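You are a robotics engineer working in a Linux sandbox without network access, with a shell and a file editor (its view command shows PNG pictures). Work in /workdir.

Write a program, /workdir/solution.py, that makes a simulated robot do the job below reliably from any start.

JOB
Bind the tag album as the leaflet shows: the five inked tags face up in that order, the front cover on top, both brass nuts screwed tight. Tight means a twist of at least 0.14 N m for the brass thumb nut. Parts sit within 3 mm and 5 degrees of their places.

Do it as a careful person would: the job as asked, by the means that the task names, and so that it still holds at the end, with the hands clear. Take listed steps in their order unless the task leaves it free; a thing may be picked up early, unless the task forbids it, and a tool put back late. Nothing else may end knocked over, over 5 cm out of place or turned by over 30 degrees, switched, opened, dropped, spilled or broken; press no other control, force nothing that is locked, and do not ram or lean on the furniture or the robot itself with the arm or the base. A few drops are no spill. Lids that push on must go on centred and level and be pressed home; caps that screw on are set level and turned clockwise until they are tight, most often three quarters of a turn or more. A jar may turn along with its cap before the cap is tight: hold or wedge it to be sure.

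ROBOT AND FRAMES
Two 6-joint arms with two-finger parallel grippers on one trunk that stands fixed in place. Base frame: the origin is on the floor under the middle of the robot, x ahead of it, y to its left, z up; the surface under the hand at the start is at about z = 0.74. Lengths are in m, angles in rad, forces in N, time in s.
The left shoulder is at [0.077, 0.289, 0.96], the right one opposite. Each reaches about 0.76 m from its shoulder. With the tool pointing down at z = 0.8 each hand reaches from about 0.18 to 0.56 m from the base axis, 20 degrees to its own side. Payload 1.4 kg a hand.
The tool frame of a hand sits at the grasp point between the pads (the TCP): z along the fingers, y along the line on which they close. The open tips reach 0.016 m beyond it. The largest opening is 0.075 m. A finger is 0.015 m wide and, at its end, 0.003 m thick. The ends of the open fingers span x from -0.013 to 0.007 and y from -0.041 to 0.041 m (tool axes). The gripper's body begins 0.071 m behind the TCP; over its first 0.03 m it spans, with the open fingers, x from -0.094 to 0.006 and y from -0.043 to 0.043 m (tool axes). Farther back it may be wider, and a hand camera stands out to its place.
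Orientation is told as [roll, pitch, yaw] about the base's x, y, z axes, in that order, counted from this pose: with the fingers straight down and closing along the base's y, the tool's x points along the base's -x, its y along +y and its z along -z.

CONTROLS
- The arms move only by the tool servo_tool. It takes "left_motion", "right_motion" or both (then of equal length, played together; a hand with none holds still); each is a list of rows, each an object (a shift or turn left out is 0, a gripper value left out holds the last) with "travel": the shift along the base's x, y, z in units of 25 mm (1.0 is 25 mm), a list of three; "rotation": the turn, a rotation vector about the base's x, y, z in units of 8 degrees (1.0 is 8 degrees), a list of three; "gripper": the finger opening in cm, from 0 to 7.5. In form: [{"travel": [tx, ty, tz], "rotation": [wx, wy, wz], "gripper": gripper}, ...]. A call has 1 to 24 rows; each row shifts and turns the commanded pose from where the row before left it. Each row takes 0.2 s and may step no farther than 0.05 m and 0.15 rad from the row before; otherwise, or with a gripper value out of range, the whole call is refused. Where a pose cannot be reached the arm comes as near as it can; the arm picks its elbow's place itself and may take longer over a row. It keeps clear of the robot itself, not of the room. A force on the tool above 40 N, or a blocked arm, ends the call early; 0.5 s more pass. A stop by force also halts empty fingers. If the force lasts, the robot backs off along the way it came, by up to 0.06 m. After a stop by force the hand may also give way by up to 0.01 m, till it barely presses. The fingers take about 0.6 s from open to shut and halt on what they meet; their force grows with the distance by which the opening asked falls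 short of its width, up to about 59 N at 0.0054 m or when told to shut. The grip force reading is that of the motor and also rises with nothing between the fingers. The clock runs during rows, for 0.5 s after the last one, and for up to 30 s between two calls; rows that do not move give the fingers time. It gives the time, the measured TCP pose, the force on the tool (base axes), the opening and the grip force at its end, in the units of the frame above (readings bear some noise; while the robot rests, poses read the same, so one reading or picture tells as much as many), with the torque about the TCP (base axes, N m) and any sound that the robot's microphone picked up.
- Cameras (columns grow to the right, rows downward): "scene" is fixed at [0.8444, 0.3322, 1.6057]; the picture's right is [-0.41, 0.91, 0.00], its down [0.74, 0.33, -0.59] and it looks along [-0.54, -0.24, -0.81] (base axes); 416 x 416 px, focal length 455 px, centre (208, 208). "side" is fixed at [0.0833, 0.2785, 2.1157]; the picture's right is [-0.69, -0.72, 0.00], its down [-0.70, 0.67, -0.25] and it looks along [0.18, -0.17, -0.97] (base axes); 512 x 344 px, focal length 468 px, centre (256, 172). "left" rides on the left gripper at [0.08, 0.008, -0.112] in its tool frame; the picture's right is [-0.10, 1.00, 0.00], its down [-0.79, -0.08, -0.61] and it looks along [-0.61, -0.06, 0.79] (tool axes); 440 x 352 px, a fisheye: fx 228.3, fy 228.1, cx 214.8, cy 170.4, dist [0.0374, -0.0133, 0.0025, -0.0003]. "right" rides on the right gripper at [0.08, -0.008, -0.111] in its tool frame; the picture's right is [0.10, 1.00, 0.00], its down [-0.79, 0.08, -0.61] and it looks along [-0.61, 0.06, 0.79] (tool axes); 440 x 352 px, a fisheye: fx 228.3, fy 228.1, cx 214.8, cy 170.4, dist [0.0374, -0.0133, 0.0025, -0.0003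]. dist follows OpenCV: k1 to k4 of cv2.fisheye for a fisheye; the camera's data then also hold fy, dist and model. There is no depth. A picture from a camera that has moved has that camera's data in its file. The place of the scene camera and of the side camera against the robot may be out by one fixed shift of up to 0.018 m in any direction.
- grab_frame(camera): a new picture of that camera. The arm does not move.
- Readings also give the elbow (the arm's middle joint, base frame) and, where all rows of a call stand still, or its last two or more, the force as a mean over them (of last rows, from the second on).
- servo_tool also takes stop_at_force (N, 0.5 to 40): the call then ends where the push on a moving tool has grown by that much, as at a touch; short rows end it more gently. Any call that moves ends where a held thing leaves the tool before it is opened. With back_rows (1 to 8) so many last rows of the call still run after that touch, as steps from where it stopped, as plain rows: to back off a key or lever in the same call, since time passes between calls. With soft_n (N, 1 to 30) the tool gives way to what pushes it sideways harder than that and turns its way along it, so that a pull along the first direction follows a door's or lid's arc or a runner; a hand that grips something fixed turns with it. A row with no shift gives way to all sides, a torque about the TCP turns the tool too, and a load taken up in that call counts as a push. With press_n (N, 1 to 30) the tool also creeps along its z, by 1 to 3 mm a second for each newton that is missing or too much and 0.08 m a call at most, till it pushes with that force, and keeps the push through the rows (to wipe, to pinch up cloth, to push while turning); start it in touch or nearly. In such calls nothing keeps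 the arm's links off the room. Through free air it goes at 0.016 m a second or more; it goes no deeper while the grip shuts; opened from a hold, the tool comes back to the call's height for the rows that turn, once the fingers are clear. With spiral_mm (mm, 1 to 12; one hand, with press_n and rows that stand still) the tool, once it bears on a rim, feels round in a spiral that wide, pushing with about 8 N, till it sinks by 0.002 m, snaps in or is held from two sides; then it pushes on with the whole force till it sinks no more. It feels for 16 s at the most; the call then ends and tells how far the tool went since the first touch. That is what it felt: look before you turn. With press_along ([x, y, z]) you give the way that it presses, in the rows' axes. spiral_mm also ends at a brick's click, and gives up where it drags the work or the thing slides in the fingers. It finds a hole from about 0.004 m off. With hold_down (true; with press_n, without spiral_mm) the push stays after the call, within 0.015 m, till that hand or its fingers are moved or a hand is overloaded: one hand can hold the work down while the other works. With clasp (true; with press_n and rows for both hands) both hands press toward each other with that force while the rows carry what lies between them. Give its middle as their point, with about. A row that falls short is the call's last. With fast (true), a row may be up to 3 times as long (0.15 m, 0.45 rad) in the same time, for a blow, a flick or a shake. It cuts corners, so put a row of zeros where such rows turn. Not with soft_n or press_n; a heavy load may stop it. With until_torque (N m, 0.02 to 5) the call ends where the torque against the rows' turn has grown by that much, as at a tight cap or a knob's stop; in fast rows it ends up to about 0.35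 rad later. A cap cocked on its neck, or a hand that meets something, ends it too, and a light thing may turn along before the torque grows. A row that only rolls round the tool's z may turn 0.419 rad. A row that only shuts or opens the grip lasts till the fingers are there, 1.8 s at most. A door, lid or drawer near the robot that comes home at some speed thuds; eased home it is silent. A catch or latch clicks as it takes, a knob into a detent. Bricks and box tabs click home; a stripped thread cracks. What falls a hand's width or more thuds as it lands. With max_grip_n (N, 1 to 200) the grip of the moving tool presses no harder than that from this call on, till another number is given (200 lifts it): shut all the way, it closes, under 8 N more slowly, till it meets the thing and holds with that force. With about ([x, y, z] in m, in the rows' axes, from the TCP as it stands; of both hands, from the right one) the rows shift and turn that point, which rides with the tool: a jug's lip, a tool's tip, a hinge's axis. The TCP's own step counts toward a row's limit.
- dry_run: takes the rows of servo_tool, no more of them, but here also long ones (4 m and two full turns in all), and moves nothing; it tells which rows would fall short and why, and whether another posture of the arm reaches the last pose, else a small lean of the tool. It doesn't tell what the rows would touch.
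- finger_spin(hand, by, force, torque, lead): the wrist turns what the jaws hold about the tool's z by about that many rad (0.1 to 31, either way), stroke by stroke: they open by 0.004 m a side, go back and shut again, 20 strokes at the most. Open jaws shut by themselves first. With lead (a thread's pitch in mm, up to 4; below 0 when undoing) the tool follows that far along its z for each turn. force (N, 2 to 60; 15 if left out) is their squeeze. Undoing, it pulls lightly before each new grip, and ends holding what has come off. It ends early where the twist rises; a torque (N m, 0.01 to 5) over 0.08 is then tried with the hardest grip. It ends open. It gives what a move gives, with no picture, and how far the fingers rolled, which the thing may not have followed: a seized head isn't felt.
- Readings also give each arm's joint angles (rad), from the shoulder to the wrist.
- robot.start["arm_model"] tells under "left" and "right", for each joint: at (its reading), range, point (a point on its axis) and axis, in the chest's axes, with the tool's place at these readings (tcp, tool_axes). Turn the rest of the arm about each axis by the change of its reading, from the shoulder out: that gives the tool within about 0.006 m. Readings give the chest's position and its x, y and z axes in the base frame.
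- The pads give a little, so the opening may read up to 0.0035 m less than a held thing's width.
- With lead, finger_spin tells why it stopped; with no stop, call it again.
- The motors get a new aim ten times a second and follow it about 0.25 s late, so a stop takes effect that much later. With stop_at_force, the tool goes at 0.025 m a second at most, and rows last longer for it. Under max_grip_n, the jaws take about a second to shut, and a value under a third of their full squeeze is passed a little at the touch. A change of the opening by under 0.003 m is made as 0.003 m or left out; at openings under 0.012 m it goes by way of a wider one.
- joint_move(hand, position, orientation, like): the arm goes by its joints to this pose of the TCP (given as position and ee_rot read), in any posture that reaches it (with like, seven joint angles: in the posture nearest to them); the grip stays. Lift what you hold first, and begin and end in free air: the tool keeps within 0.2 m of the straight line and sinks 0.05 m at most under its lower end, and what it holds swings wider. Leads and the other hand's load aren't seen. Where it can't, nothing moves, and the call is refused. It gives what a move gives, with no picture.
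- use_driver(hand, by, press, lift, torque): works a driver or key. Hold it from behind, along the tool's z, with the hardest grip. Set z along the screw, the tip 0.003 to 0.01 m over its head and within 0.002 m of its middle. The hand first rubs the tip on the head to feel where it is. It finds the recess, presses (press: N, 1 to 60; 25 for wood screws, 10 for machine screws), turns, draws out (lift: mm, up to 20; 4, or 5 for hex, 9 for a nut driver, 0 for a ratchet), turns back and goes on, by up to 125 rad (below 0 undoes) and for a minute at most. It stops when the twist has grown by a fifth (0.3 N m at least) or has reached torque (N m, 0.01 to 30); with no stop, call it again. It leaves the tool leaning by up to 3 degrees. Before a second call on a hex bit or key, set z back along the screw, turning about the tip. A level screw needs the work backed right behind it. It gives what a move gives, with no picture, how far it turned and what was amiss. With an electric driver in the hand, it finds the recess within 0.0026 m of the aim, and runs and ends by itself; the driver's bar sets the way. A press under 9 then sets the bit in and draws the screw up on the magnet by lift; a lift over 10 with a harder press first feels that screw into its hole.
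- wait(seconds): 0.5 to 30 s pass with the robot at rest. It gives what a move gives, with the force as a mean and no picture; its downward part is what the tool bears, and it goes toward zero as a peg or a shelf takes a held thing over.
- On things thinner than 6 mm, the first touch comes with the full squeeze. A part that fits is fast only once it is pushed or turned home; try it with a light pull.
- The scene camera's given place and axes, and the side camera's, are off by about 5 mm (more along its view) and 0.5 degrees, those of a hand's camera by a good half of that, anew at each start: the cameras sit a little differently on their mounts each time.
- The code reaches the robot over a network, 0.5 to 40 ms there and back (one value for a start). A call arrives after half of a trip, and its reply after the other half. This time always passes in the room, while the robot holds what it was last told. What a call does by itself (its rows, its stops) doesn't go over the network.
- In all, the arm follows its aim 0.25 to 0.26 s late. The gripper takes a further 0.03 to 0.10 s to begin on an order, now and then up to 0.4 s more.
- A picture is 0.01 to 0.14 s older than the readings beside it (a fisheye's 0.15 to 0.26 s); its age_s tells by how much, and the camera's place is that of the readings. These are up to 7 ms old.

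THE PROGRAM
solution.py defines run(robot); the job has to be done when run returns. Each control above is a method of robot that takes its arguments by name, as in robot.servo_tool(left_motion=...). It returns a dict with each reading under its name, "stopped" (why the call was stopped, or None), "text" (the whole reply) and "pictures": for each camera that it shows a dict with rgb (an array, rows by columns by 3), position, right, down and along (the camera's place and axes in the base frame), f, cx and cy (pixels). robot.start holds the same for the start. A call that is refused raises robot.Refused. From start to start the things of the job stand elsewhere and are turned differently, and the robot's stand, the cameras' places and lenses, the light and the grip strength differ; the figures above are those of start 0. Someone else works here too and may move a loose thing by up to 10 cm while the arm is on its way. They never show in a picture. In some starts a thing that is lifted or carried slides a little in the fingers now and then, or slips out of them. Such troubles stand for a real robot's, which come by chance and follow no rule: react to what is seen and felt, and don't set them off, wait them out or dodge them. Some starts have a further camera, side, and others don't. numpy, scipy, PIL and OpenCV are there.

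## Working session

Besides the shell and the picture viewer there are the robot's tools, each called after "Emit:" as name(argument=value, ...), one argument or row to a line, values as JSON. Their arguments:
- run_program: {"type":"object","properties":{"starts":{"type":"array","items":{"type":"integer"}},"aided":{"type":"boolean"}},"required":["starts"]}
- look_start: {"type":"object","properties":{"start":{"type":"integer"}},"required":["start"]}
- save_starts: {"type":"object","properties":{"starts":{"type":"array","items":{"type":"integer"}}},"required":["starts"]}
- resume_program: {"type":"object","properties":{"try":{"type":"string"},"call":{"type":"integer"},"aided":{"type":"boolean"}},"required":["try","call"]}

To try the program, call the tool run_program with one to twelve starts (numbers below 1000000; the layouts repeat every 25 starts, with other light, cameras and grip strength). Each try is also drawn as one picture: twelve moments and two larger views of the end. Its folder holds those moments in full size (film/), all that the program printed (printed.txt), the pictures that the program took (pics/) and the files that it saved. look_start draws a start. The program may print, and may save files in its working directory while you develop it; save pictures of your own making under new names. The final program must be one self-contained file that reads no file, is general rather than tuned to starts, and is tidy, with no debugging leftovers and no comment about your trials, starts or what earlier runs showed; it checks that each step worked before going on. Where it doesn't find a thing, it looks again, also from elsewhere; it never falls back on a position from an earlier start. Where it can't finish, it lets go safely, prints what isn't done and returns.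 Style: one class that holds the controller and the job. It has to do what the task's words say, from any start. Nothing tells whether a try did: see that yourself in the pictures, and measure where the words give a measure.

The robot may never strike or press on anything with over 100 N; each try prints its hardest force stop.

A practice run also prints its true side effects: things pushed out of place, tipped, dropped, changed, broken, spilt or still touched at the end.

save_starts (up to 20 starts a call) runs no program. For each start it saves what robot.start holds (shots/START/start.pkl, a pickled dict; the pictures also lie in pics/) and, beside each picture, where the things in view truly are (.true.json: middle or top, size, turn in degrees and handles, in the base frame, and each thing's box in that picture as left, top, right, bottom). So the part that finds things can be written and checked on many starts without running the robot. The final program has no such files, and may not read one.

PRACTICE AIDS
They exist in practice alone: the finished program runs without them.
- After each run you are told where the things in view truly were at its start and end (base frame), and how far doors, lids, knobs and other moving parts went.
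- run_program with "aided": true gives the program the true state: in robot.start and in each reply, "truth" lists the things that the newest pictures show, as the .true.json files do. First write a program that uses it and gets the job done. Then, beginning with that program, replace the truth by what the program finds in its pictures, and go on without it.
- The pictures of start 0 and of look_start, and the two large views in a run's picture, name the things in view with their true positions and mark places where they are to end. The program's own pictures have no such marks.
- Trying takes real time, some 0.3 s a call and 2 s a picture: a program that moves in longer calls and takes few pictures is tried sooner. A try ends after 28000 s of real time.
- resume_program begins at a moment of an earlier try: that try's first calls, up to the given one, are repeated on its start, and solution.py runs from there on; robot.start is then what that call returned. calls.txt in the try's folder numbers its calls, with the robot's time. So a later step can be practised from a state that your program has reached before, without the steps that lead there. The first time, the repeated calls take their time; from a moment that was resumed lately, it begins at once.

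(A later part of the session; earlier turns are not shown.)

```bash
cd /workdir && cat src/20_see.py src/30_find.py
```

```text
    # ------------------------------------------------------------------ what is where

    def place(self, name):
        if name == ARM:
            return self.tool()
        if name not in self.places:
            raise RuntimeError(f"the {name} is lost from sight")
        return self.place(self.carriers[name]) @ self.places[name] if name in self.carriers else self.places[name]

    def chain(self, name):
        return [name] + (self.chain(self.carriers[name]) if name in self.carriers else [])

    def held(self):
        return next((name for name, carrier in self.carriers.items() if carrier == ARM), None)

    def stack_height(self):
        return sum(SHAPES[name].thickness for name in self.stack)

    def doubt(self, name, sigmas, keep=False):
        """Sets how unsure a pose is along and about its own axes; with keep, adds to that."""
        slot = SLOTS[name]
        if not keep:
            self.spread[slot, :] = self.spread[:, slot] = 0
        self.spread[slot, slot] += np.diag(np.square(sigmas))

    def put(self, name, place, sigmas, carrier=None):
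        """Notes a part's place, in the world or on a carrier."""
        self.places[name] = place
        self.carriers.pop(name, None)
        if carrier:
            self.carriers[name] = carrier
        self.doubt(name, sigmas)

    @staticmethod
    def looseness(name, sigma):
        """Doubts for a part that lies at a place known to about sigma; a leaf may lie on or against anything."""
        height, tilt = (0.006, 0.04) if name in LEAVES else (0.0005, 0) if name in NUTS else (0, 0)
        return [sigma, sigma, height, tilt, tilt, 0 if name in NUTS else min(sigma / 0.06, 0.1)]

    def lay(self, name, place, sigma):
        """Notes a part as lying about level."""
        self.put(name, flat(*place[:3, 3], yaw_of(place)), self.looseness(name, sigma))

    def load_album(self):
        """Notes what is on the album's posts: the top leaf and the nuts."""
        for name in [name for name, carrier in self.carriers.items() if carrier == BACK]:
            self.forget(name)
        for name in self.stack[-1:]:
            self.put(name, flat(0, 0, self.stack_height()), [0.0006, 0.0006, 0.0003, 0.004, 0.002, 0.012], BACK)
        for name, angle in self.turned.items():
            foot = max(POST_HEIGHT - NUT_SOCKET - PITCH * angle / (2 * np.pi), self.stack_height())
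            self.put(name, flat(*POSTS[NUTS.index(name)], foot + NUT_HEIGHT), [0.0004, 0.0004, 0.001, 0, 0, 0], BACK)

    def forget(self, name):
        """Stops tracking a part and what it carries."""
        for other in [other for other, carrier in self.carriers.items() if carrier == name]:
            self.forget(other)
        if name in self.places:
            self.hints[name] = self.place(name)
            self.put(name, None, np.zeros(6))
            del self.places[name]

    def forget_all(self):
        for name in list(self.places):
            self.forget(name)
        self.doubt(ARM, ARM_DOUBT)

    def whereabouts(self, name):
        return self.place(name) if name in self.places else self.hints.get(name)

    def floor(self, point):
        """Height of what lies under a point: the album, a board or the table."""
        for name in (BACK, *BOARDS.values()):
            place = self.whereabouts(name)
            if place is not None and (np.abs(apply(inv(place), point)[:2]) < SHAPES[name].outline.max(0)).all():
                return SHAPES[name].level + (self.stack_height() if name == BACK else 0)
        return TABLE

    def memory(self):
        return dict(self.places), dict(self.carriers), self.spread.copy(), self.arm.offset

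    def recall(self, memory):
        places, carriers, spread, self.arm.offset = memory
        self.places, self.carriers, self.spread = dict(places), dict(carriers), spread.copy()

    # ------------------------------------------------------------------ pictures

    @staticmethod
    def camera_pose(picture):
        axes = np.transpose([picture["right"], picture["down"], picture["along"]])
        return pose(picture["position"], turn(rotvec(axes)))

    def make_view(self, picture):
        view = SimpleNamespace(image=picture["rgb"].astype(np.float32), dist=picture["dist"],
                               focal=np.array([picture["f"], picture["fy"]]),
                               centre=np.array([picture["cx"], picture["cy"]]), opening=self.read("width"), edges={})
        finger = np.array([[0.007, 0, 0.016], [0.007, 0.003, 0.016], [0.002, 0, 0.016], [0.007, 0, -0.07],
                           [0.007, 0.026, -0.052], [0.007, 0.027, -0.068], [-0.07, 0, -0.07], [-0.07, 0.02, -0.07]])
        fingers = [(finger + [0, view.opening / 2, 0]) * [1, side, 1] for side in (-1, 1)]
        body = list(product((0.007, -0.09), (-0.056, 0.056), (-0.063, -0.2)))
        view.gripper = [self.shadow(view, corners) for corners in fingers + [body]]
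        if len(self.arm.woods) < 8:
            pixels, seen = self.cells(view, TABLE)
            rgb = self.sample(view.image, pixels)[seen & (GRID[..., 0] > 0.35)] + 1
            wood = (np.abs(np.log(rgb[:, ::2] / rgb[:, 1:2] * WOOD[1] / WOOD[::2])) < 0.2).all(1)
            if wood.sum() > 3000:
                self.arm.woods.append(np.median(rgb[wood], axis=0))
        view.image *= 128 / np.median(self.arm.woods or [WOOD], axis=0)
        return view

    def cells(self, view, level):
        """Pixels of the grid's cells at a level, and which of them are in sight."""
        points = apply(inv(self.tool()), np.dstack([GRID, np.full(GRID.shape[:2], level)]))
        pixels = self.pixels(view, points)
        seen = (np.linalg.norm(points, axis=2) < 0.42) & (self.clearance(view, pixels, []) > 2)
        seen[seen] = self.clearance(view, pixels[seen], self.shadows_over(view, level + 0.02)) > 1
        return pixels, seen

    def pixels(self, view, points):
        """Pixels of points given in the tool frame."""
        p = apply(inv(self.arm.mount), points)
        radius = np.maximum(np.hypot(p[..., 0], p[..., 1]), 1e-12)
        angle = np.minimum(np.arctan2(radius, p[..., 2]), 1.6)
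        bent = angle * np.polyval([*view.dist[::-1], 1.0], angle ** 2)
        return p[..., :2] * (bent / radius)[..., None] * view.focal + view.centre

    @staticmethod
    def sample(image, pixels):
        at = pixels.reshape(-1, pixels.shape[-2], 2).astype(np.float32)
        return cv2.remap(image, at, None, cv2.INTER_LINEAR).reshape(*pixels.shape[:-1], *image.shape[2:])

    def in_tool(self, name):
        return inv(self.tool()) @ self.place(name)

    def shadow(self, view, corners):
        """Outline in the picture of the convex body with these corners (tool frame)."""
        points = np.asarray(corners)
        blends = np.linspace(0, 0.5, 3)[:, None, None, None]
        pixels = self.pixels(view, points[:, None] * blends + points[None] * (1 - blends)).reshape(-1, 2)
        return cv2.convexHull(pixels.astype(np.float32))[:, 0]

    def part_shadow(self, view, name):
        shape = SHAPES[name]
        depth = NUT_HEIGHT if name in NUTS else shape.thickness
        corners = [(x, y, z) for x, y in shape.outline[::max(1, len(shape.outline) // 12)] for z in (0, -depth)]
        return self.shadow(view, apply(self.in_tool(name), corners))

    def shadows_over(self, view, level):
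        """Outlines of everything that can hide what lies at this level."""
        above = [name for name in self.places if name not in BOARDS.values()
                 and self.place(name)[2, 3] > level + 0.0005 and self.in_tool(name)[2, 3] > -0.05]
        return view.gripper + [self.part_shadow(view, name) for name in above]

    @staticmethod
    def clearance(view, pixels, shadows):
        """How many pixels each one lies from the picture's rim and from the given outlines."""
        half = np.array(view.image.shape[1::-1]) / 2
        clear = np.minimum((half - np.abs(pixels - half)).min(-1), 245 - np.linalg.norm(pixels - half, axis=-1))
        for outline in shadows:
            sides = np.roll(outline, -1, 0) - outline
            normals = sides[:, ::-1] * [1, -1] / np.maximum(np.linalg.norm(sides, axis=1), 1e-6)[:, None]
            clear = np.minimum(clear, (pixels @ normals.T - (outline * normals).sum(1)).max(-1))
        return clear

    def calibrate(self, views):
        """Corrects the camera's place on the hand so that the fingertips appear where they are."""
        image = np.sort([view.image.mean(2) for view in views], axis=0)[len(views) // 2]
        image = cv2.resize(image, None, fx=4, fy=4, interpolation=cv2.INTER_CUBIC)
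        tips = np.array([[0.007, side * (views[0].opening / 2 + 0.0016), 0.0148] for side in (-1, 1)])
        seen = []
        for x, y in ((self.pixels(views[0], tips) + 0.5) * 4).astype(int):
            patch = image[y - 90:y + 90, x - 90:x + 90]
            dark = patch < (np.percentile(patch, 3) + np.median(patch[:90])) / 2
            labels = cv2.connectedComponents(dark.astype(np.uint8))[1]
            rows, columns = np.nonzero(labels == np.bincount(labels[-1], dark[-1]).argmax())
            end = rows < rows.min() + 6
            seen.append(np.array([columns[end].mean() + 0.5 + x - 90, rows.min() + y - 90]) / 4 - 0.5)
        found = least_squares(lambda shift: (self.pixels(views[0], tips + shift) - seen).ravel(), np.zeros(3))
        self.say("calibrate", found.x * 1000, np.abs(found.fun).max().round(2))  #D
        if np.abs(found.fun).max() > 1.5 or np.linalg.norm(found.x) > 0.016:
            return False
        self.arm.mount[:3, 3] -= found.x
        return True

    # ------------------------------------------------------------------ tracking by edges

    def marks(self, view, name, steps):
        """The visible marks of a part's outline and how their pixels follow the unknown poses.

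        fall is how sharply the part's colour falls off at these steps along each mark's normal.
        """
        shape, frame = SHAPES[name], self.in_tool(name)
        eye = apply(inv(frame), self.arm.mount[:3, 3])
        xy, out, size, side, drop = np.hsplit(shape.marks, [2, 4, 5, 6])
        facing = ((eye[:2] - xy) * out).sum(1) > 0
        local = np.c_[xy, -drop[:, 0] * facing]
        along = np.c_[-out[:, 1], out[:, 0], np.zeros(len(xy))] * size
        strip = self.pixels(view, apply(frame, local[:, None] + along[:, None] * np.linspace(-0.42, 0.42, 7)[:, None]))
        points, pixel = apply(frame, local), strip[:, 3]
        run = strip[:, -1] - strip[:, 0]
        length = np.maximum(np.linalg.norm(run, axis=1), 1e-9)
        normal = run[:, ::-1] * [-1, 1] / length[:, None]
        moved = self.pixels(view, points[:, None] + 1e-5 * np.eye(3)) - pixel[:, None]
        slope = (moved * normal[:, None]).sum(2) / 1e-5
        jacobian = np.zeros((len(xy), len(self.spread)))
        for link in self.chain(name):
            if link != ARM:
                frame = self.in_tool(link)
                own = slope @ frame[:3, :3]
                jacobian[:, SLOTS[link]] = np.c_[own, np.cross(apply(inv(frame), points), own)]
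        if ARM not in self.chain(name):
            joints = np.kron(np.eye(2), self.tool()[:3, :3].T) @ self.jacobian()
            jacobian[:, SLOTS[ARM]] = -np.c_[slope, np.cross(points, slope)] @ joints
        lines = strip[:, :, None] + normal[:, None, None] * steps[:, None]
        profile = self.sample(view.image, lines).mean(1) @ shape.mixes.T
        fall = (-2 * gaussian_filter1d(profile, 1.6, axis=1, order=1, mode="nearest")).max(2)
        shadows = self.shadows_over(view, self.place(name)[2, 3])
        clear = self.clearance(view, lines[:, ::6].reshape(-1, 2), shadows).reshape(len(xy), 2, -1).min(1)
        keep = (clear[:, len(steps) // 2] > 3) & (length > 0.8) & (np.linalg.norm(points, axis=1) < 0.4)
        if name == COVER and name in self.carriers:  # its lower edges do not stand out against the album
            keep &= ~facing | (drop[:, 0] < 0)
        if name in NUTS and name == self.held():  # its foot shows beyond the near half of its rim
            keep &= ~facing
        side = side[keep, 0].astype(int)
        marks = dict(fall=fall[keep], free=clear[keep] > 0.5, jacobian=jacobian[keep], side=side,
                     owner=np.full(len(side), name), variance=0.2 ** 2 + 0.12 ** 2 * np.bincount(side)[side])
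        marks["strip"] = strip[keep]  #D
        return marks

    def consensus(self, marks, steps):
        """Offsets of the marks under the likely pose that lays the most of them on strong edges."""
        fall = np.maximum(marks.fall, 0) * marks.free
        response = np.where(marks.free, fall / np.maximum(fall.max(1, keepdims=True), 8), 0.25)
        sizes, modes = np.linalg.eigh(marks.jacobian @ self.spread @ marks.jacobian.T)
        modes = (modes * np.sqrt(np.abs(sizes)))[:, -6:]
        guesses = np.zeros((1, modes.shape[1]))
        for scatter, blur in ((1.3, 11), (0.4, 7), (0.15, 3), (0.05, 1)):
            children = self.dice.normal(self.dice.choice(guesses, 2000), scatter)
            guesses = np.vstack([guesses, children])
            columns = np.clip(np.rint(2 * (guesses @ modes.T - steps[0])).astype(int), 0, len(steps) - 1)
            scores = maximum_filter1d(response, blur)[np.arange(len(modes)), columns].sum(1)
            guesses = guesses[np.argsort(0.2 * np.square(guesses).sum(1) - scores)[:40]]
        return modes @ guesses[0]

    @staticmethod
    def nearby_edges(marks, steps, expected):
        """Offset of the best edge near where each mark is expected, and how far it can be trusted."""
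        fall = marks.fall[:, 1:-1] * marks.free[:, 1:-1]
        peak = (fall >= marks.fall[:, :-2]) & (fall >= marks.fall[:, 2:])
        distance = np.abs(steps[1:-1] - expected[:, None])
        merit = np.where(peak & (distance <= 2.3), fall * (1 - 0.08 * distance ** 2), 0)
        rows, best = np.arange(len(fall)), merit.argmax(1) + 1
        before, strength, after = (marks.fall[rows, best + i] for i in (-1, 0, 1))
        offset = steps[best] + 0.25 * (after - before) / np.maximum(2 * strength - before - after, 1e-3)
        rival = np.maximum((fall * (distance <= 5)).max(1), 1)
        trust = np.clip((strength - 1.5) / 4, 0, 1) * np.clip(4 * strength / rival - 1, 0, 1) * (merit.max(1) > 0)
        return np.where(trust > 0, offset, expected), trust

    def correct(self, step):
        self.arm.offset = self.arm.offset + step[SLOTS[ARM]]
        for name, place in self.places.items():
            self.places[name] = place @ pose(step[SLOTS[name]][:3], turn(step[SLOTS[name]][3:]))

    def fit(self, view, name):
        """Updates the arm's error and the places from the edges of a part and of what it carries.

        Returns for each of them whether its visible marks met an edge.
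        """
        members = [other for other in self.places if name in self.chain(other)]
        prior, total, posterior = self.spread, np.zeros(len(self.spread)), self.spread
        for reach in (24, 7, 7, 7):
            steps = np.arange(-reach, reach + 0.1, 0.5)
            found = [self.marks(view, other, steps) for other in members]
            marks = SimpleNamespace(**{key: np.concatenate([one[key] for one in found]) for key in found[0]})
            if not len(marks.side):
                return {other: np.zeros(0, bool) for other in members}
            expected = self.consensus(marks, steps) if reach > 7 else np.zeros(len(marks.side))
            offset, trust = self.nearby_edges(marks, steps, expected)
            for tolerance in (1.8, 1.1, 0.7, 0.55):
                weighted = marks.jacobian.T * trust / marks.variance / (1 + ((offset - expected) / tolerance) ** 2) ** 2
                posterior = np.linalg.solve(np.eye(len(prior)) + prior @ weighted @ marks.jacobian, prior)
                step = posterior @ weighted @ (offset + marks.jacobian @ total) - total
                expected = marks.jacobian @ step
            total += step
            self.correct(step)
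        self.spread = (posterior + posterior.T) / 2
        met = (trust > 0.3) & (np.abs(offset - expected) < 0.9)
        view.strips = {**getattr(view, "strips", {}), **{other: marks.strip[marks.owner == other] for other in members}}  #D
        view.sides = marks.side[met]
        return {other: met[marks.owner == other] for other in members}

    def track(self, view, name, trusting):
        """Fits a tracked part to a picture, a second time more freely if it fits badly; drops it if it is not there."""
        def count(edges):
            return sum(met.sum() for met in edges.values())

        before = self.memory()
        edges = self.fit(view, name)
        if not trusting and any(len(met) >= 6 and met.mean() < 0.65 for met in edges.values()):
            after, strips = self.memory(), view.strips  #D
            after = self.memory()
            self.recall(before)
            if name == self.held():
                self.doubt(name, 0.8 * SHAPES[name].slide, keep=True)
            else:
                self.doubt(name, self.looseness(name, 0.005), keep=True)
                self.doubt(ARM, ARM_DOUBT / 3, keep=True)
            if name == BACK:
                self.load_album()
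            freer = self.fit(view, name)
            self.say("refit", name, count(edges), count(freer), sum(map(len, freer.values())))  #D
            if count(freer) > 1.1 * count(edges) + 2:
                edges = freer
            else:
                self.recall(after)
                view.strips = strips  #D
        view.edges.update(edges)
        seen = sum(map(len, edges.values()))
        if seen >= 8 and count(edges) < 0.45 * seen and not trusting:
            self.say("lost", name, count(edges), seen)  #D
            self.recall(before)
            if name != self.held():
                self.forget(name)

    def look(self, *wanted, trusting=False):
        """Takes a picture, updates what is tracked and searches it for the wanted parts that are not.

        With trusting, nothing is dropped for want of edges.
        """
        view = self.make_view(self.robot.grab_frame(camera=self.arm.hand)["pictures"][self.arm.hand])
        self.examine(view, wanted, trusting)
        return view

    def examine(self, view, wanted=(), trusting=False):
        for name in dict.fromkeys([self.held(), *BOARDS.values(), *self.places]):
            if name in self.places and self.carriers.get(name) != BACK:
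                self.track(view, name, trusting)
        for name in wanted:
            if name not in self.places:
                self.find(view, name)

    # ------------------------------------------------------------------ finding by colour and shape

    def chart(self, view, level, colour):
        """How much each cell of a level looks like a colour: 1 for yes, -1 for no, 0 where it is hidden."""
        pixels, seen = self.cells(view, level)
        logs = np.log(self.sample(cv2.GaussianBlur(view.image, (0, 0), 0.9), pixels)[seen] / 128 + 0.04)
        features = logs[:, [0, 2, 1]] - logs[:, 1:2] * [1, 1, 0]
        means, spreads = np.array(list(COLOURS.values()), np.float32).transpose(1, 0, 2)
        odds = (1 + np.square((features[:, None] - means) / spreads).sum(2) / 6) ** -4.5 / spreads.prod(1)
        kin = [name == colour or {name, colour} == {"brass", "yellow"} for name in COLOURS]
        chart = np.zeros(GRID.shape[:2], np.float32)
        chart[seen] = 2 * odds[:, kin].sum(1) / odds.sum(1) - 1
        return chart

    @staticmethod
    def stencil(outline, yaw):
        """A filter that answers to a band of colour inside an outline and none outside it."""
        half = int(np.linalg.norm(outline, axis=1).max() / CELL) + 6
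        corners = outline @ turn((0, 0, yaw))[:2, :2].T / CELL + half
        body = cv2.fillConvexPoly(np.zeros((2 * half + 1,) * 2, np.uint8), np.round(corners * 16).astype(np.int32), 1, 8, 4)
        inner = body * (cv2.distanceTransform(body, cv2.DIST_L2, 3) <= 6)
        outer = (1 - body) * (cv2.distanceTransform(1 - body, cv2.DIST_L2, 3) <= 4)
        return (inner / inner.sum() - outer / outer.sum()).astype(np.float32) / 2

    def candidates(self, view, name, level):
        """The likeliest level poses of a part, up to half a turn."""
        shape = SHAPES[name]
        chart = self.chart(view, level, shape.colour)
        if (chart > 0).sum() < 0.25 * cv2.contourArea((shape.outline / CELL).astype(np.float32)):
            return
        yaws = np.radians([0] if name in NUTS else range(-45, 45, 5) if name in BOARDS.values() else range(-90, 90, 6))
        scores = np.array([cv2.filter2D(chart, -1, self.stencil(shape.outline, yaw), borderType=cv2.BORDER_CONSTANT)
                           for yaw in yaws])
        best = scores.max(0)
        for _ in range(4):
            cell = np.unravel_index(best.argmax(), best.shape)
            view.score = best[cell]  #D
            if best[cell] < shape.likeness * (0.6 if name in self.handled else 1):
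                return
            yield flat(*GRID[cell], level, yaws[scores[:, cell[0], cell[1]].argmax()])
            best[np.linalg.norm(GRID - GRID[cell], axis=2) < shape.width] = 0

    def bears_signs(self, view, name):
        """Tells the two brown plates apart, and which way round they lie: by the cover's emblem and the back's posts."""
        if name == COVER:
            self.say("signs", (view.sides >= 4).sum())  #D
            return (view.sides >= 4).sum() >= 11
        feet = np.array([(*post, z) for post in POSTS for z in (0.003, 0.006, 0.009)])
        pixels = self.pixels(view, apply(self.in_tool(BACK), [feet, feet * [-1, -1, 1], feet * [1, 0, 0]]))
        rgb = self.sample(view.image, pixels) + 8
        posts, opposite, plain = np.log(rgb[..., 1] / rgb[..., 2]).mean(1)
        self.say("signs", posts - plain, opposite - plain)  #D
        return posts > max(opposite, plain) + 0.15

    def suits(self, name, place):
        """Whether a part could lie there: a board on its own side, a loose nut on firm ground and not the other one."""
        if name in BOARDS.values():
            return (place[1, 3] > 0) == (name == BOARDS["left"])
        if name in NUTS:
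            others = [self.place(other)[:2, 3] for other in NUTS if other in self.places]
            return (abs(self.floor(place[:3, 3]) + NUT_HEIGHT - place[2, 3]) < 0.001
                    and all(np.linalg.norm(other - place[:2, 3]) > 0.016 for other in others))
        return True

    def try_place(self, view, name, top, place):
        """Fits a part from a guess of its place; returns its edges if the part on top of it looks right."""
        self.put(name, place, self.looseness(name, 0.003 + self.stack_height() / 8 * (name == BACK)))
        if name == BACK:
            self.load_album()
        edges = self.fit(view, name)
        met = edges[top]
        self.say("try", name, round(float(view.score), 2), len(met), round(np.mean(met), 2) if len(met) else 0, round(self.place(name)[2, 1], 2))  #D
        if len(met) > 0.35 * len(SHAPES[top].marks) and met.mean() > SHAPES[top].support:
            if top not in (BACK, COVER) or self.bears_signs(view, top):
                return edges
        return None

    def find(self, view, name):
        """Searches a picture for a part, and tracks it if its outline fits.  The album is known by its top leaf."""
        top = self.stack[-1] if name == BACK and self.stack else name
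        height = self.stack_height() if name == BACK else 0
        levels = [SHAPES[name].level + height]
        if name in NUTS and self.stack:
            levels += [TABLE + NUT_HEIGHT, SHAPES[BACK].level + self.stack_height() + NUT_HEIGHT]
        flips = (0, np.pi) if top in (BACK, COVER) else (0,)
        tilts = (0, 0.2, -0.2, 0.4, -0.4, 0.6, -0.6) if name in self.handled else (0,)
        last_yaw, memory = yaw_of(self.hints.get(name, np.eye(4))), self.memory()
        for place in (place for level in levels for place in self.candidates(view, top, level)):
            yaw, fits = last_yaw + wrap(2 * (yaw_of(place) - last_yaw)) / 2, []
            for flip, tilt in product(flips, tilts) if self.suits(top, place) else ():
                guess = flat(*place[:2, 3], place[2, 3] - height, yaw + flip) @ pose(axes=turn((tilt, 0, 0)))
                edges = self.try_place(view, name, top, guess)
                if edges:
                    fits.append((edges[top].mean() - 0.1 * abs(tilt), edges, self.memory()))
                self.recall(memory)
            if fits:
                _, edges, memory = max(fits, key=lambda fit: fit[0])
                self.recall(memory)
                return view.edges.update(edges)

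    def sight(self, x, y, distance):
        """Moves the camera to where it sees a spot on the table past the fingers, or past the side of what they hold."""
        self.get_clear()
        point = np.array([x, y, TABLE])
        line = turn((-0.5 * SIDES[self.arm.hand] * (self.held() in LEAVES), -0.35, 0))[:, 2]
        for lean in np.arange(0.1, 0.65, 0.1):
            goal = grip_pose(point, self.heading(point), lean, self.arm.mount[:3, 3] + distance * line)
            if self.solve(goal) is not None:
                self.move(goal, grip=None if self.held() else 0.075)
                return True
        return False

    def survey(self, hand):
        """Looks over a hand's side of the table for the loose parts, and learns how its camera sits."""
        self.use(hand)
        loose = [name for name in (BACK, *LEAVES, *NUTS) if name not in (*self.stack, *self.turned)
                 and (name not in self.hints or self.nearest(self.hints[name][:3, 3]) == hand)]
        views = []
        for shift in (0, -0.06):
            views += [self.look(BOARDS[hand], *loose) for x, y in SURVEY if self.sight(x + shift, y * SIDES[hand], 0.3)]
            if BOARDS[hand] in self.places and self.calibrate(views):
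                break
        self.forget_all()

    def hand_for(self, name):
        """The hand nearer to a part; one that is missing is first searched for on both sides."""
        for hand in sorted(SIDES, key=lambda hand: hand != self.arm.hand):
            if self.whereabouts(name) is None:
                self.survey(hand)
        if self.whereabouts(name) is None:
            raise RuntimeError(f"the {name} is nowhere to be seen")
        return self.nearest(self.whereabouts(name)[:3, 3])

    def locate(self, name):
        """Finds a part anew: first where it was last seen, then round about."""
        self.forget(name)
        x, y = self.hints[name][:2, 3]
        for dx, dy in ((0, 0), (0.05, 0), (-0.08, 0), (0, 0.1), (0, -0.1), (0.11, 0)):
            if self.sight(x + dx, y + dy, 0.28 if dx or dy else 0.24):
                self.look(BOARDS[self.arm.hand], name)
                if name in self.places:
                    return
        if not self.held():
            del self.hints[name]
        raise RuntimeError(f"the {name} is no longer where it was")
```

```bash
cd /workdir && head -c 29000 src/40_job.py
```

```text
    # ------------------------------------------------------------------ taking and placing

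    def watch(self, name):
        """Looks, and makes sure that a part is still about where it was."""
        before = self.place(name)
        view = self.look(name)
        if name not in self.places or np.linalg.norm(gap(before, self.place(name)) * [1, 1, 1, 0, 0, 0.1]) > 0.03:
            raise RuntimeError(f"the {name} is not where it was")
        return view

    def approach(self, name, goal, heights, grip=None):
        """Goes over a pose, which may change with what is seen of a part, and comes down towards it in steps."""
        start, end = self.tool(), raised(goal(), heights[0])
        legs = int(np.linalg.norm(end[:3, 3] - start[:3, 3]) / 0.13)
        for share in np.arange(1, legs + 1) / (legs + 1):
            halt = shifted(start, gap(start, end) * share)
            if self.solve(halt) is not None:
                self.move(halt)
                self.watch(name)
        for height in heights:
            self.move(raised(goal(), height), grip=grip)
            self.watch(name)

    def settle(self, name, goal, weights, tries):
        """Looks and corrects until the weighted miss from the goal is under one, or a little more in the end."""
        start = self.tool()
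        for attempt in range(tries):
            self.watch(name)
            if np.linalg.norm(gap(start, goal())[:3]) > 0.03:
                break
            miss = np.linalg.norm(weights @ gap(self.tool(), goal()))
            self.say("settle", attempt, round(miss, 2), gap(self.tool(), goal()) * 1000)  #D
            if miss < 1 + 0.07 * attempt:
                return
            self.nudge(goal(), weights)
        raise RuntimeError(f"the hand does not come to rest at the {name}")

    def take(self, name, grip, opening, sizes, force, widths, lift, sink=0.0):
        """Takes a part with the tool at a pose in its frame, or after a light push down from there by sink.

        sizes say how exactly the tool has to stand, widths what the fingers should then read.
        """
        def goal():
            return self.place(name) @ grip

        self.approach(name, goal, (0.06, 0.02), opening)
        self.move(goal(), 0.03)
        self.settle(name, goal, tolerances(flat(0, 0, 0, yaw_of(goal())), *sizes), 12)
        if sink:
            self.swing(-sink, 0.01, press=0.3)
        width = self.set_grip(0.0, force)
        self.say("grip", name, width, self.read("gripper_force"))  #D
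        if not widths[0] < width < widths[1]:
            raise RuntimeError(f"the fingers missed the {name}")
        self.origin = SimpleNamespace(angles=self.arm.angles, opening=opening)
        self.put(name, self.in_tool(name), [0.002, 0.002, 0, 0, 0, 0] + 0.2 * SHAPES[name].slide * (name not in NUTS), ARM)
        self.look()
        self.rise(lift)
        met = self.look().edges[name]
        if len(met) >= 5 and met.mean() < 0.4:
            raise RuntimeError(f"the {name} did not come up with the fingers")

    def release(self, opening):
        name = self.held()
        self.lay(name, self.place(name), 0.003)
        self.set_grip(opening)

    def put_back(self):
        """Returns what the hand holds to where it was taken."""
        name = self.held()
        for height in (0.04, 0.001):
            self.move(raised(self.tool(self.origin.angles), height), 0.06)
        self.release(self.origin.opening)
        self.forget(name)
        self.rise(0.05)

    # ------------------------------------------------------------------ onto the posts

    def posts_for(self, name):
        return POSTS if name in LEAVES else POSTS[[NUTS.index(name)]]

    def holes(self, name):
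        """The lower ends of a part's holes, in its own frame."""
        return np.c_[POSTS, [-SHAPES[name].thickness] * 2] if name in LEAVES else np.array([[0, 0, -NUT_HEIGHT]])

    def heights(self, name):
        """How far the held part's holes are above the posts' tops."""
        return apply(inv(self.place(BACK)) @ self.place(name), self.holes(name))[:, 2] - (POST_HEIGHT - CHAMFER)

    def feel(self, name):
        """Looks after a move in touch, in which the held part and the album may both have shifted."""
        self.doubt(name, 0.12 * SHAPES[name].slide, keep=True)
        self.doubt(BACK, [0.001, 0.001, 0, 0, 0, 0.015], keep=True)
        self.look(trusting=True)

    def aim(self, name, seat):
        """Brings the held part to where a short swing down takes it to the seat, a pose on the album's back."""
        def goal():
            return self.place(BACK) @ seat @ inv(self.places[name])

        shoulder = self.jacobian()[:, 1] / self.jacobian()[2, 1]
        rows = [*np.eye(6)[3:] / [[0.04], [0.04], [0.2]]]
        for hole in apply(self.place(BACK) @ seat, self.holes(name)):
            motion = np.c_[np.eye(3), np.cross(np.eye(3), hole - goal()[:3, 3]).T]
            slope = motion @ shoulder
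            rows += [*(motion[:2] - np.outer(slope[:2] / slope[2], motion[2])) / 0.0008, motion[2] / 0.003]
        self.move(shifted(goal(), shoulder * 0.006), 0.03)
        self.settle(BACK, lambda: shifted(goal(), shoulder * 0.006), np.array(rows), 20)

    def lower(self, name, entry, depth, pushes):
        """Lowers the held part, with up to so many ever harder pushes where it sticks.

        It swings down until its holes are past the posts' tops by entry, and then goes straight on to depth.
        """
        in_hand, stalls = apply(self.places[name], self.holes(name)), 0
        for attempt in range(12):
            before = self.heights(name)
            slide = np.linalg.norm(apply(self.places[name], self.holes(name)) - in_hand, axis=1).max()
            self.say("lower", attempt, (np.c_[apply(inv(self.place(BACK)) @ self.place(name), self.holes(name))[:, :2] - self.posts_for(name), before] * 1000).ravel(), round(slide * 1000, 1), stalls, self.read("wrist_force"))  #D
            entered = before.max() < -entry
            if entered and before.min() < 0.002 - depth or stalls > pushes or slide > 0.004 and not entered:
                return
            if entered:
                self.move(raised(self.tool(), -min(before.min() + depth, 0.01)), 0.015, press=0.2 + 1.5 * stalls)
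            else:
                self.swing(-before.max() - 0.005, 0.01, press=0.2 + 1.5 * stalls)
            self.feel(name)
            stalls = stalls + 1 if self.heights(name).max() > before.max() - 0.0015 else 0

    def leaf_goes_on(self, name):
        depth = POST_HEIGHT - self.stack_height() - 0.006
        self.lower(name, 0.0035, depth, 3)
        return self.heights(name).max() < -min(depth - 0.003, 0.008)

    def album_follows(self, name):
        """Pulls lightly on the held nut; the album's end comes up with a nut that is on its post."""
        low, before = self.arm.angles, self.heights(name)[0]
        for _ in range(4):
            missing = 0.009 - gap(self.tool(low), self.tool())[2]
            if missing > 0.0012:
                self.swing(missing, 0.01)
        level = self.memory()
        self.doubt(BACK, [0.002, 0.002, 0.004, 0.06, 0.06, 0.03], keep=True)
        self.look(trusting=True)
        gain = self.heights(name)[0] - before
        self.say("pull", round(before * 1000, 1), round(gain * 1000, 1))  #D
        self.recall(level)
        return gain < 0.003

    def nut_goes_on(self, name):
        self.lower(name, 0.0016, 0.003, 2)
        height = self.heights(name)[0]
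        if self.album_follows(name):
            self.swing(-0.0105, 0.01, press=1.0)
            return True
        if height > CHAMFER:  # it stood on the post's top, which tells how far it truly is from the camera
            ray = self.places[name][:3, 3] - self.arm.mount[:3, 3]
            drop = min(height - CHAMFER, 0.0015)
            self.places[name] = pose(-drop * ray / (self.tool()[2, :3] @ ray)) @ self.places[name]
        return False

    def slip_on(self, name, seat, goes_on):
        """Puts the held part over the posts; after a miss it aims a little to one side or another.

        seat is its pose on the album's back as its holes meet the posts' tops.
        """
        self.doubt(BACK, [0.002, 0.002, 0, 0, 0, 0.02], keep=True)
        self.approach(BACK, lambda: self.place(BACK) @ seat @ inv(self.places[name]), (0.04, 0.016))
        for dx, dy in ((0, 0), (0, 0), (-0.0012, 0), (0.0012, 0), (0, 0.0012), (0, -0.0012)):
            self.aim(name, seat @ flat(dx, dy))
            if goes_on(name):
                return
            self.rise(0.012 - min(self.heights(name).min(), 0))
        self.rise(0.03)
        self.put_back()
        raise RuntimeError(f"the {name} does not go onto the posts")

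    # ------------------------------------------------------------------ the album's place

    def work_spot(self):
        """A pose between the boards' near ends where both hands reach the album and one can turn its nuts."""
        for name in BOARDS.values():
            self.hand_for(name)
        left, right = (apply(self.whereabouts(name), np.c_[SHAPES[name].outline, np.zeros(4)]) for name in BOARDS.values())
        x = np.clip(min(left[:, 0].min(), right[:, 0].min()) + 0.005, 0.38, 0.42)
        low, high = right[:, 1].max() + 0.08, left[:, 1].min() - 0.08

        def strain(y):
            near, far = sorted(self.distance(hand, POSTS[1] + [x, y]) for hand in SIDES)
            return max(near, far - 0.075, 0.455) + 0.1 * abs(y + 0.03)

        return flat(x, min(np.linspace(low, high, 15), key=strain), SHAPES[BACK].level)

    def album_ready(self):
        miss = gap(self.whereabouts(BACK), self.work_spot())
        return np.linalg.norm(miss[:2] + [0.01, 0]) < 0.04 and (abs(miss[5]) < 0.3 or COVER in self.stack)

    def arrange(self):
        """Brings the album to the work spot if it is not there."""
        for _ in range(4):
            hand = self.hand_for(BACK)
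            if self.album_ready():
                return
            self.use(hand)
            self.locate(BACK)
            self.shift_album(self.work_spot())
        raise RuntimeError("the album does not get to the work spot")

    def shift_album(self, spot):
        """Carries the album by a post to a spot, and turns it as far towards the spot's yaw as the wrist allows."""
        here = self.place(BACK)
        height = max(self.stack_height() + 0.0085, POST_HEIGHT - 0.009)
        for share, lean, roll, post in product((1, 0.7, 0.4, 0), (0.15, 0.3, 0.45, 0.6),
                                               sorted(np.linspace(-1.8, 1.8, 13), key=abs), POSTS):
            point = apply(here, [*post, height])
            grip = inv(here) @ grip_pose(point, self.heading(point) + roll, lean)
            there = flat(*spot[:3, 3], yaw_of(here) + share * wrap(yaw_of(spot) - yaw_of(here)))
            if self.reaches(here @ grip, there @ grip):
                break
        else:
            raise RuntimeError("the album is out of reach")
        self.say("shift", share, lean, roll, post)  #D
        lift = 0.006 if self.stack else 0.035
        self.take(BACK, grip, 0.04, (0.002, 0.004, 0.002, 0.04, 0.06, 0.2), 200, (0.001, 0.021), lift)
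        self.move(raised(there, lift) @ inv(self.places[BACK]), 0.08)
        self.look()
        for _ in range(2):
            self.move(there @ inv(self.places[BACK]), 0.03)
            self.look()
        there = flat(*self.place(BACK)[:2, 3], SHAPES[BACK].level, yaw_of(self.place(BACK)))
        self.release(0.04)
        self.lay(BACK, there, 0.003)
        self.doubt(ARM, ARM_DOUBT / 5, keep=True)
        self.look(BACK)
        self.rise(0.05)
        self.look(BACK)

    # ------------------------------------------------------------------ leaves and nuts

    def fetch(self, name, take):
        """Gets a part into the nearer hand, with the album ready and found by that hand."""
        if not self.held():
            self.arrange()
            self.use(self.hand_for(name))
            apart = np.linalg.norm(gap(self.whereabouts(name), self.whereabouts(BACK))[:2])
            if BACK not in self.places and (apart > 0.08 or name in NUTS):
                self.locate(BACK)
            self.locate(name)
            self.restart_command()
            take(name)
        if BACK not in self.places:
            self.locate(BACK)

    def take_leaf(self, name):
        """Takes a leaf by its long edges: deep from its slats, else with the fingertips down on what it lies on."""
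        shape, place = SHAPES[name], self.place(name)
        if name in self.handled:
            depth, sink, sizes = -0.003, shape.thickness + 0.0035, (0.004, 0.0015, 0.0012, 0.012, 0.05, 0.03)
        else:
            depth, sink, sizes = shape.thickness + 0.004, 0.0, (0.005, 0.002, 0.0015, 0.025, 0.04, 0.04)
        self.handled.add(name)
        on_album = raised(self.whereabouts(BACK), POST_HEIGHT)
        for shift, lean in product((0, -0.015, 0.015, -0.03, 0.03, 0.038), (0.35, 0.45, 0.25, 0.55, 0.15, 0.05)):
            grip = grip_pose(np.array([shift, 0, -depth]), 0, lean, TIP)
            if self.reaches(place @ grip, on_album @ grip):
                self.say("leaf grip", shift, lean, round(depth, 4))  #D
                return self.take(name, grip, shape.width + (0.011 if sink else 0.016), sizes, LEAF_GRIP,
                                 (shape.width - 0.004, shape.width + 0.003), 0.04, sink)
        raise RuntimeError(f"the {name} is out of reach")

    def rub(self, name, across, drag, level):
        """Sets the shut fingertips on a leaf, so far across it, and presses it down to a level while it drags it."""
        def goal():
            point = apply(self.place(name), [POSTS[:, 0].mean(), across, 0])
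            return grip_pose(point, self.heading(point), 0.35, TIP)

        self.say("rub", name, across, drag, level)  #D
        self.approach(name, goal, (0.06, 0.02), 0.0)
        self.settle(name, lambda: raised(goal(), 0.008), tolerances(np.eye(4), 0.002, 0.0015, 0.003, 0.2, 0.2, 0.2), 12)
        start = goal()
        self.move(start, 0.02, press=1.0)
        self.move(shifted(start, np.r_[drag, level - apply(start, TIP)[2], 0, 0, 0]), 0.02, press=1.0)
        self.rise(0.06)
        self.forget(name)

    def covers_album(self, name):
        """Whether a leaf that lies on the album hides what was on top, as it does when it is on the posts."""
        view, place = self.look(), self.place(name)
        chart = self.chart(view, SHAPES[BACK].level + self.stack_height(), SHAPES[[BACK, *self.stack][-1]].colour)
        cells = apply(inv(place), np.dstack([GRID, np.full(GRID.shape[:2], place[2, 3])]))
        beyond = (np.abs(cells[..., :2]) - SHAPES[name].outline.max(0)).max(2)
        self.say("covers", ((chart > 0) & (beyond > 0.006) & (beyond < 0.03)).sum())  #D
        return ((chart > 0) & (beyond > 0.006) & (beyond < 0.03)).sum() < 60

    def fell_home(self, name):
        """Sees to a leaf that is loose again until it lies about level; tells whether it is then on the posts.

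        One that may hang on the posts is pressed down there; one that leans is drawn off what it leans on.
        """
        for attempt in range(5):
            self.use(self.hand_for(name))
            self.locate(name)
            place, album = self.place(name), self.whereabouts(BACK)
            near = album is not None and np.linalg.norm(gap(album, place) * [1, 1, 0, 0, 0, 0.1]) < 0.035
            self.say("fell", name, near, place[2, :2] * 100, place[:3, 3] * 1000)  #D
            level = abs(place[2, 1]) < 0.17
            home = level and near and self.covers_album(name)
            if level and (attempt or not home):
                return home
            if home or near and place[2, 1] > 0 and attempt % 2 == 0:
                self.rub(name, 0.022, (0, 0), SHAPES[BACK].level + self.stack_height() + 0.004)
            else:
                self.rub(name, 0, -0.035 * np.sign(place[2, 1]) * place[:2, 1], self.floor(place[:3, 3]) + 0.002)
        raise RuntimeError(f"the {name} does not lie level")

    def lies_flat(self, name):
        """Looks whether the leaf last put on lies flat and square on the album."""
        self.doubt(name, [0.0015, 0.0015, 0.004, 0.08, 0.04, 0.03])
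        self.look()
        self.get_clear()
        view = self.look()
        if name not in self.places or view.edges[name].mean() < 0.55:
            return False
        miss = gap(flat(0, 0, self.stack_height()), self.places[name])
        self.say("seated", name, round(view.edges[name].mean(), 2), miss * 1000)  #D
        return (np.abs(miss) < [0.003, 0.003, 0.004, 0.09, 0.06, 0.07]).all()

    def add_leaf(self, name):
        if self.held() or name not in self.handled or not self.fell_home(name):
            self.fetch(name, self.take_leaf)
            self.slip_on(name, flat(0, 0, POST_HEIGHT - CHAMFER + SHAPES[name].thickness), self.leaf_goes_on)
            self.release(0.07)
        self.lay(BACK, flat(*self.place(name)[:2, 3], SHAPES[BACK].level, yaw_of(self.place(name))), 0.002)
        self.stack.append(name)
        try:
            self.load_album()
            if not self.lies_flat(name):
                raise RuntimeError(f"the {name} does not lie flat on the album")
        except RuntimeError:
            self.stack.pop()
            self.forget(BACK)
            raise
        self.handled.remove(name)
        self.load_album()

    def take_nut(self, name):
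        """Takes a nut so that the hand can also hold it over its post."""
        place = self.place(name)
        post = apply(self.place(BACK), [*POSTS[NUTS.index(name)], POST_HEIGHT + NUT_HEIGHT])
        self.lay(name, flat(*place[:3, 3], self.heading(place[:3, 3])), 0.003)
        for lean in (0.25, 0.35, 0.45, 0.55, 0.62, 0.15):
            grip = grip_pose(np.array([0, 0, -0.0035]), 0, lean)
            if self.reaches(self.place(name) @ grip, flat(*post, self.heading(post)) @ grip):
                self.say("nut grip", lean)  #D
                return self.take(name, grip, 0.038, (0.0015, 0.003, 0.0015, 0.03, 0.05, 0.2), 25, (0.0175, 0.021), 0.04)
        raise RuntimeError(f"the {name} is out of reach")

    def add_nut(self, name):
        self.fetch(name, self.take_nut)
        top = [*POSTS[NUTS.index(name)], POST_HEIGHT - CHAMFER + NUT_HEIGHT]
        yaw = self.heading(apply(self.place(BACK), top)) - yaw_of(self.place(BACK))
        self.slip_on(name, flat(*top, yaw), self.nut_goes_on)
        self.release(0.045)
        self.turned[name] = 0.0
        self.load_album()
        self.say("nut seen", self.look().edges[name].mean(), self.places[name][:3, 3] * 1000)  #D

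    def at_nut(self, name, roll):
        """Tool pose with the pads round a nut on its post and the fingertips just clear of the cover."""
        point = apply(self.place(BACK), [*self.places[name][:2, 3], self.stack_height() + 0.0095])
        return grip_pose(point, self.heading(point) + roll, STROKE_LEAN)

    def grip_nut(self, name):
        def goal():
            return self.at_nut(name, STROKE)

        if np.linalg.norm(apply(self.tool(), PAD) - apply(goal(), PAD)) > 0.012:
            self.get_clear()
            self.approach(BACK, goal, (0.05, 0.025), 0.045)
            self.move(goal(), 0.03)
        else:
            self.move(goal())
        self.settle(BACK, goal, tolerances(flat(0, 0, 0, yaw_of(goal())), 0.0015, 0.002, 0.0015, 0.035, 0.05, 0.1), 12)
        width = self.set_grip(0.0)
        self.say("grip", name, width, self.read("gripper_force"))  #D
        if width < 0.0175 and self.turned[name] < 2 * np.pi:
            del self.turned[name]
            raise RuntimeError(f"the {name} is not on its post")
        if not 0.0175 < width < 0.021:
            raise RuntimeError(f"the fingers missed the {name}")

    def stroke(self, name):
        """Turns the gripped nut clockwise, bearing down so that the album stays; True once it is tight."""
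        twists, first = self.twists[name], len(self.twists[name])
        centre, start, album = apply(self.at_nut(name, 0), PAD), self.turned[name], yaw_of(self.place(BACK))
        seat = 2 * np.pi * (POST_HEIGHT - NUT_SOCKET - self.stack_height()) / PITCH
        x, y = POSTS[NUTS.index(name)]
        roll, along = STROKE, 0.0
        while roll > 0.1 - STROKE and along < 0.25:
            extra = np.array(twists[-3:]) - np.median(twists) if len(twists) > 3 else np.zeros(1)
            rising, near = extra.mean() > 0.045 or extra[-1] > 0.09, self.turned[name] > seat - 4
            roll -= min(0.2 if rising else 0.5 if near else 1.6, roll + STROKE)
            self.move(grip_pose(centre, self.heading(centre) + roll, STROKE_LEAN), press=self.press)
            lever = self.tool()[:3, 3] - apply(self.tool(), PAD)
            twists.append(self.read("moment")[2] + np.cross(lever, self.read("wrist_force"))[2])
            self.turned[name] = start + STROKE - roll - along
            if self.read("width") < 0.0172:
                raise RuntimeError(f"the {name} slipped in the fingers")
            self.doubt(BACK, [0.002, 0.002, 0, 0, 0, 0], keep=True)
            self.spread[SLOTS[BACK], SLOTS[BACK]] += 0.1 ** 2 * np.outer(*[[y, -x, 0, 0, 0, 1]] * 2)
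            self.look(BACK)
            if BACK not in self.places:
                raise RuntimeError(f"the album turned with the {name}")
            along = wrap(album - yaw_of(self.place(BACK)))
            self.turned[name] = start + STROKE - roll - along
            self.say("turn", round(self.turned[name], 2), round(twists[-1], 3), round(np.median(twists), 3), "along", round(along, 2), self.read("wrist_force"), self.read("width"))  #D
            if near and len(twists) >= first + 3 and np.mean(twists[-3:]) > np.median(twists) + 0.13:
                return True
        if along >= 0.25:
            self.press = min(self.press + 2, 20)
        return False

    def screw(self, name):
        """Gives a nut one stroke, having first put it on its post if it is not there."""
        if name not in self.turned:
            self.add_nut(name)
        self.arrange()
        post = apply(self.whereabouts(BACK), [*POSTS[NUTS.index(name)], 0])
        if self.distance(self.arm.hand, post) > 0.475:
            self.use(self.nearest(post))
        if BACK not in self.places:
            self.locate(BACK)
        self.grip_nut(name)
        self.felt[name] += self.stroke(name)
        self.follow(np.array([self.arm.angles]))
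        self.set_grip(0.045)
        self.doubt(BACK, [0.002, 0.002, 0, 0, 0, 0.04], keep=True)
        self.load_album()
        self.watch(BACK)

    # ------------------------------------------------------------------ the whole job

    def back_off(self, keep_hold):
        """Gets the hand into free air after a mishap."""
        name = self.held()
        if name and self.read("width") < (0.0008 if name == BACK else 0.7 * SHAPES[name].width):
            self.forget(name)
        if not self.held():
            self.set_grip(min(0.075, max(0.045, self.read("width") + 0.02)))
        self.get_clear()
        self.restart_command()
        if self.held() == BACK or self.held() and not keep_hold:
            self.put_back()
        if not self.held():
            self.forget_all()
            self.arm.offset = self.arm.usual_offset

    def persist(self, step, *arguments):
        """Does a step, and after a mishap takes it up again from what is then seen; tells whether it got done."""
        for attempt in range(10):
            try:
                if attempt:
                    self.back_off(keep_hold=attempt % 3)
                step(*arguments)
                self.arm.usual_offset = self.arm.offset
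                return True
            except (RuntimeError, self.robot.Refused) as mishap:
                print(f"Mishap: {mishap}.")
                self.say("MISHAP", mishap)  #D
        return False

    def steps(self):
        yield self.use, "left"
        yield from ((self.survey, hand) for hand in ("right", "left"))
        yield from ((self.add_leaf, name) for name in LEAVES)
        yield from ((self.screw, name) for name, _ in product(NUTS, range(30)) if self.felt[name] < 2)

    def run(self):
        if not all(self.persist(*step) for step in self.steps()):
            self.persist(self.back_off, False)
        self.persist(self.park)
        undone = [name for name in LEAVES if name not in self.stack] + [name for name in NUTS if self.felt[name] < 2]
        print("Not done: " + ", ".join(undone) + "." if undone else "The album is bound and both nuts are tight.")
```

```bash
cd /workdir && tail -c +29001 src/40_job.py
```

```text
(no output)
```

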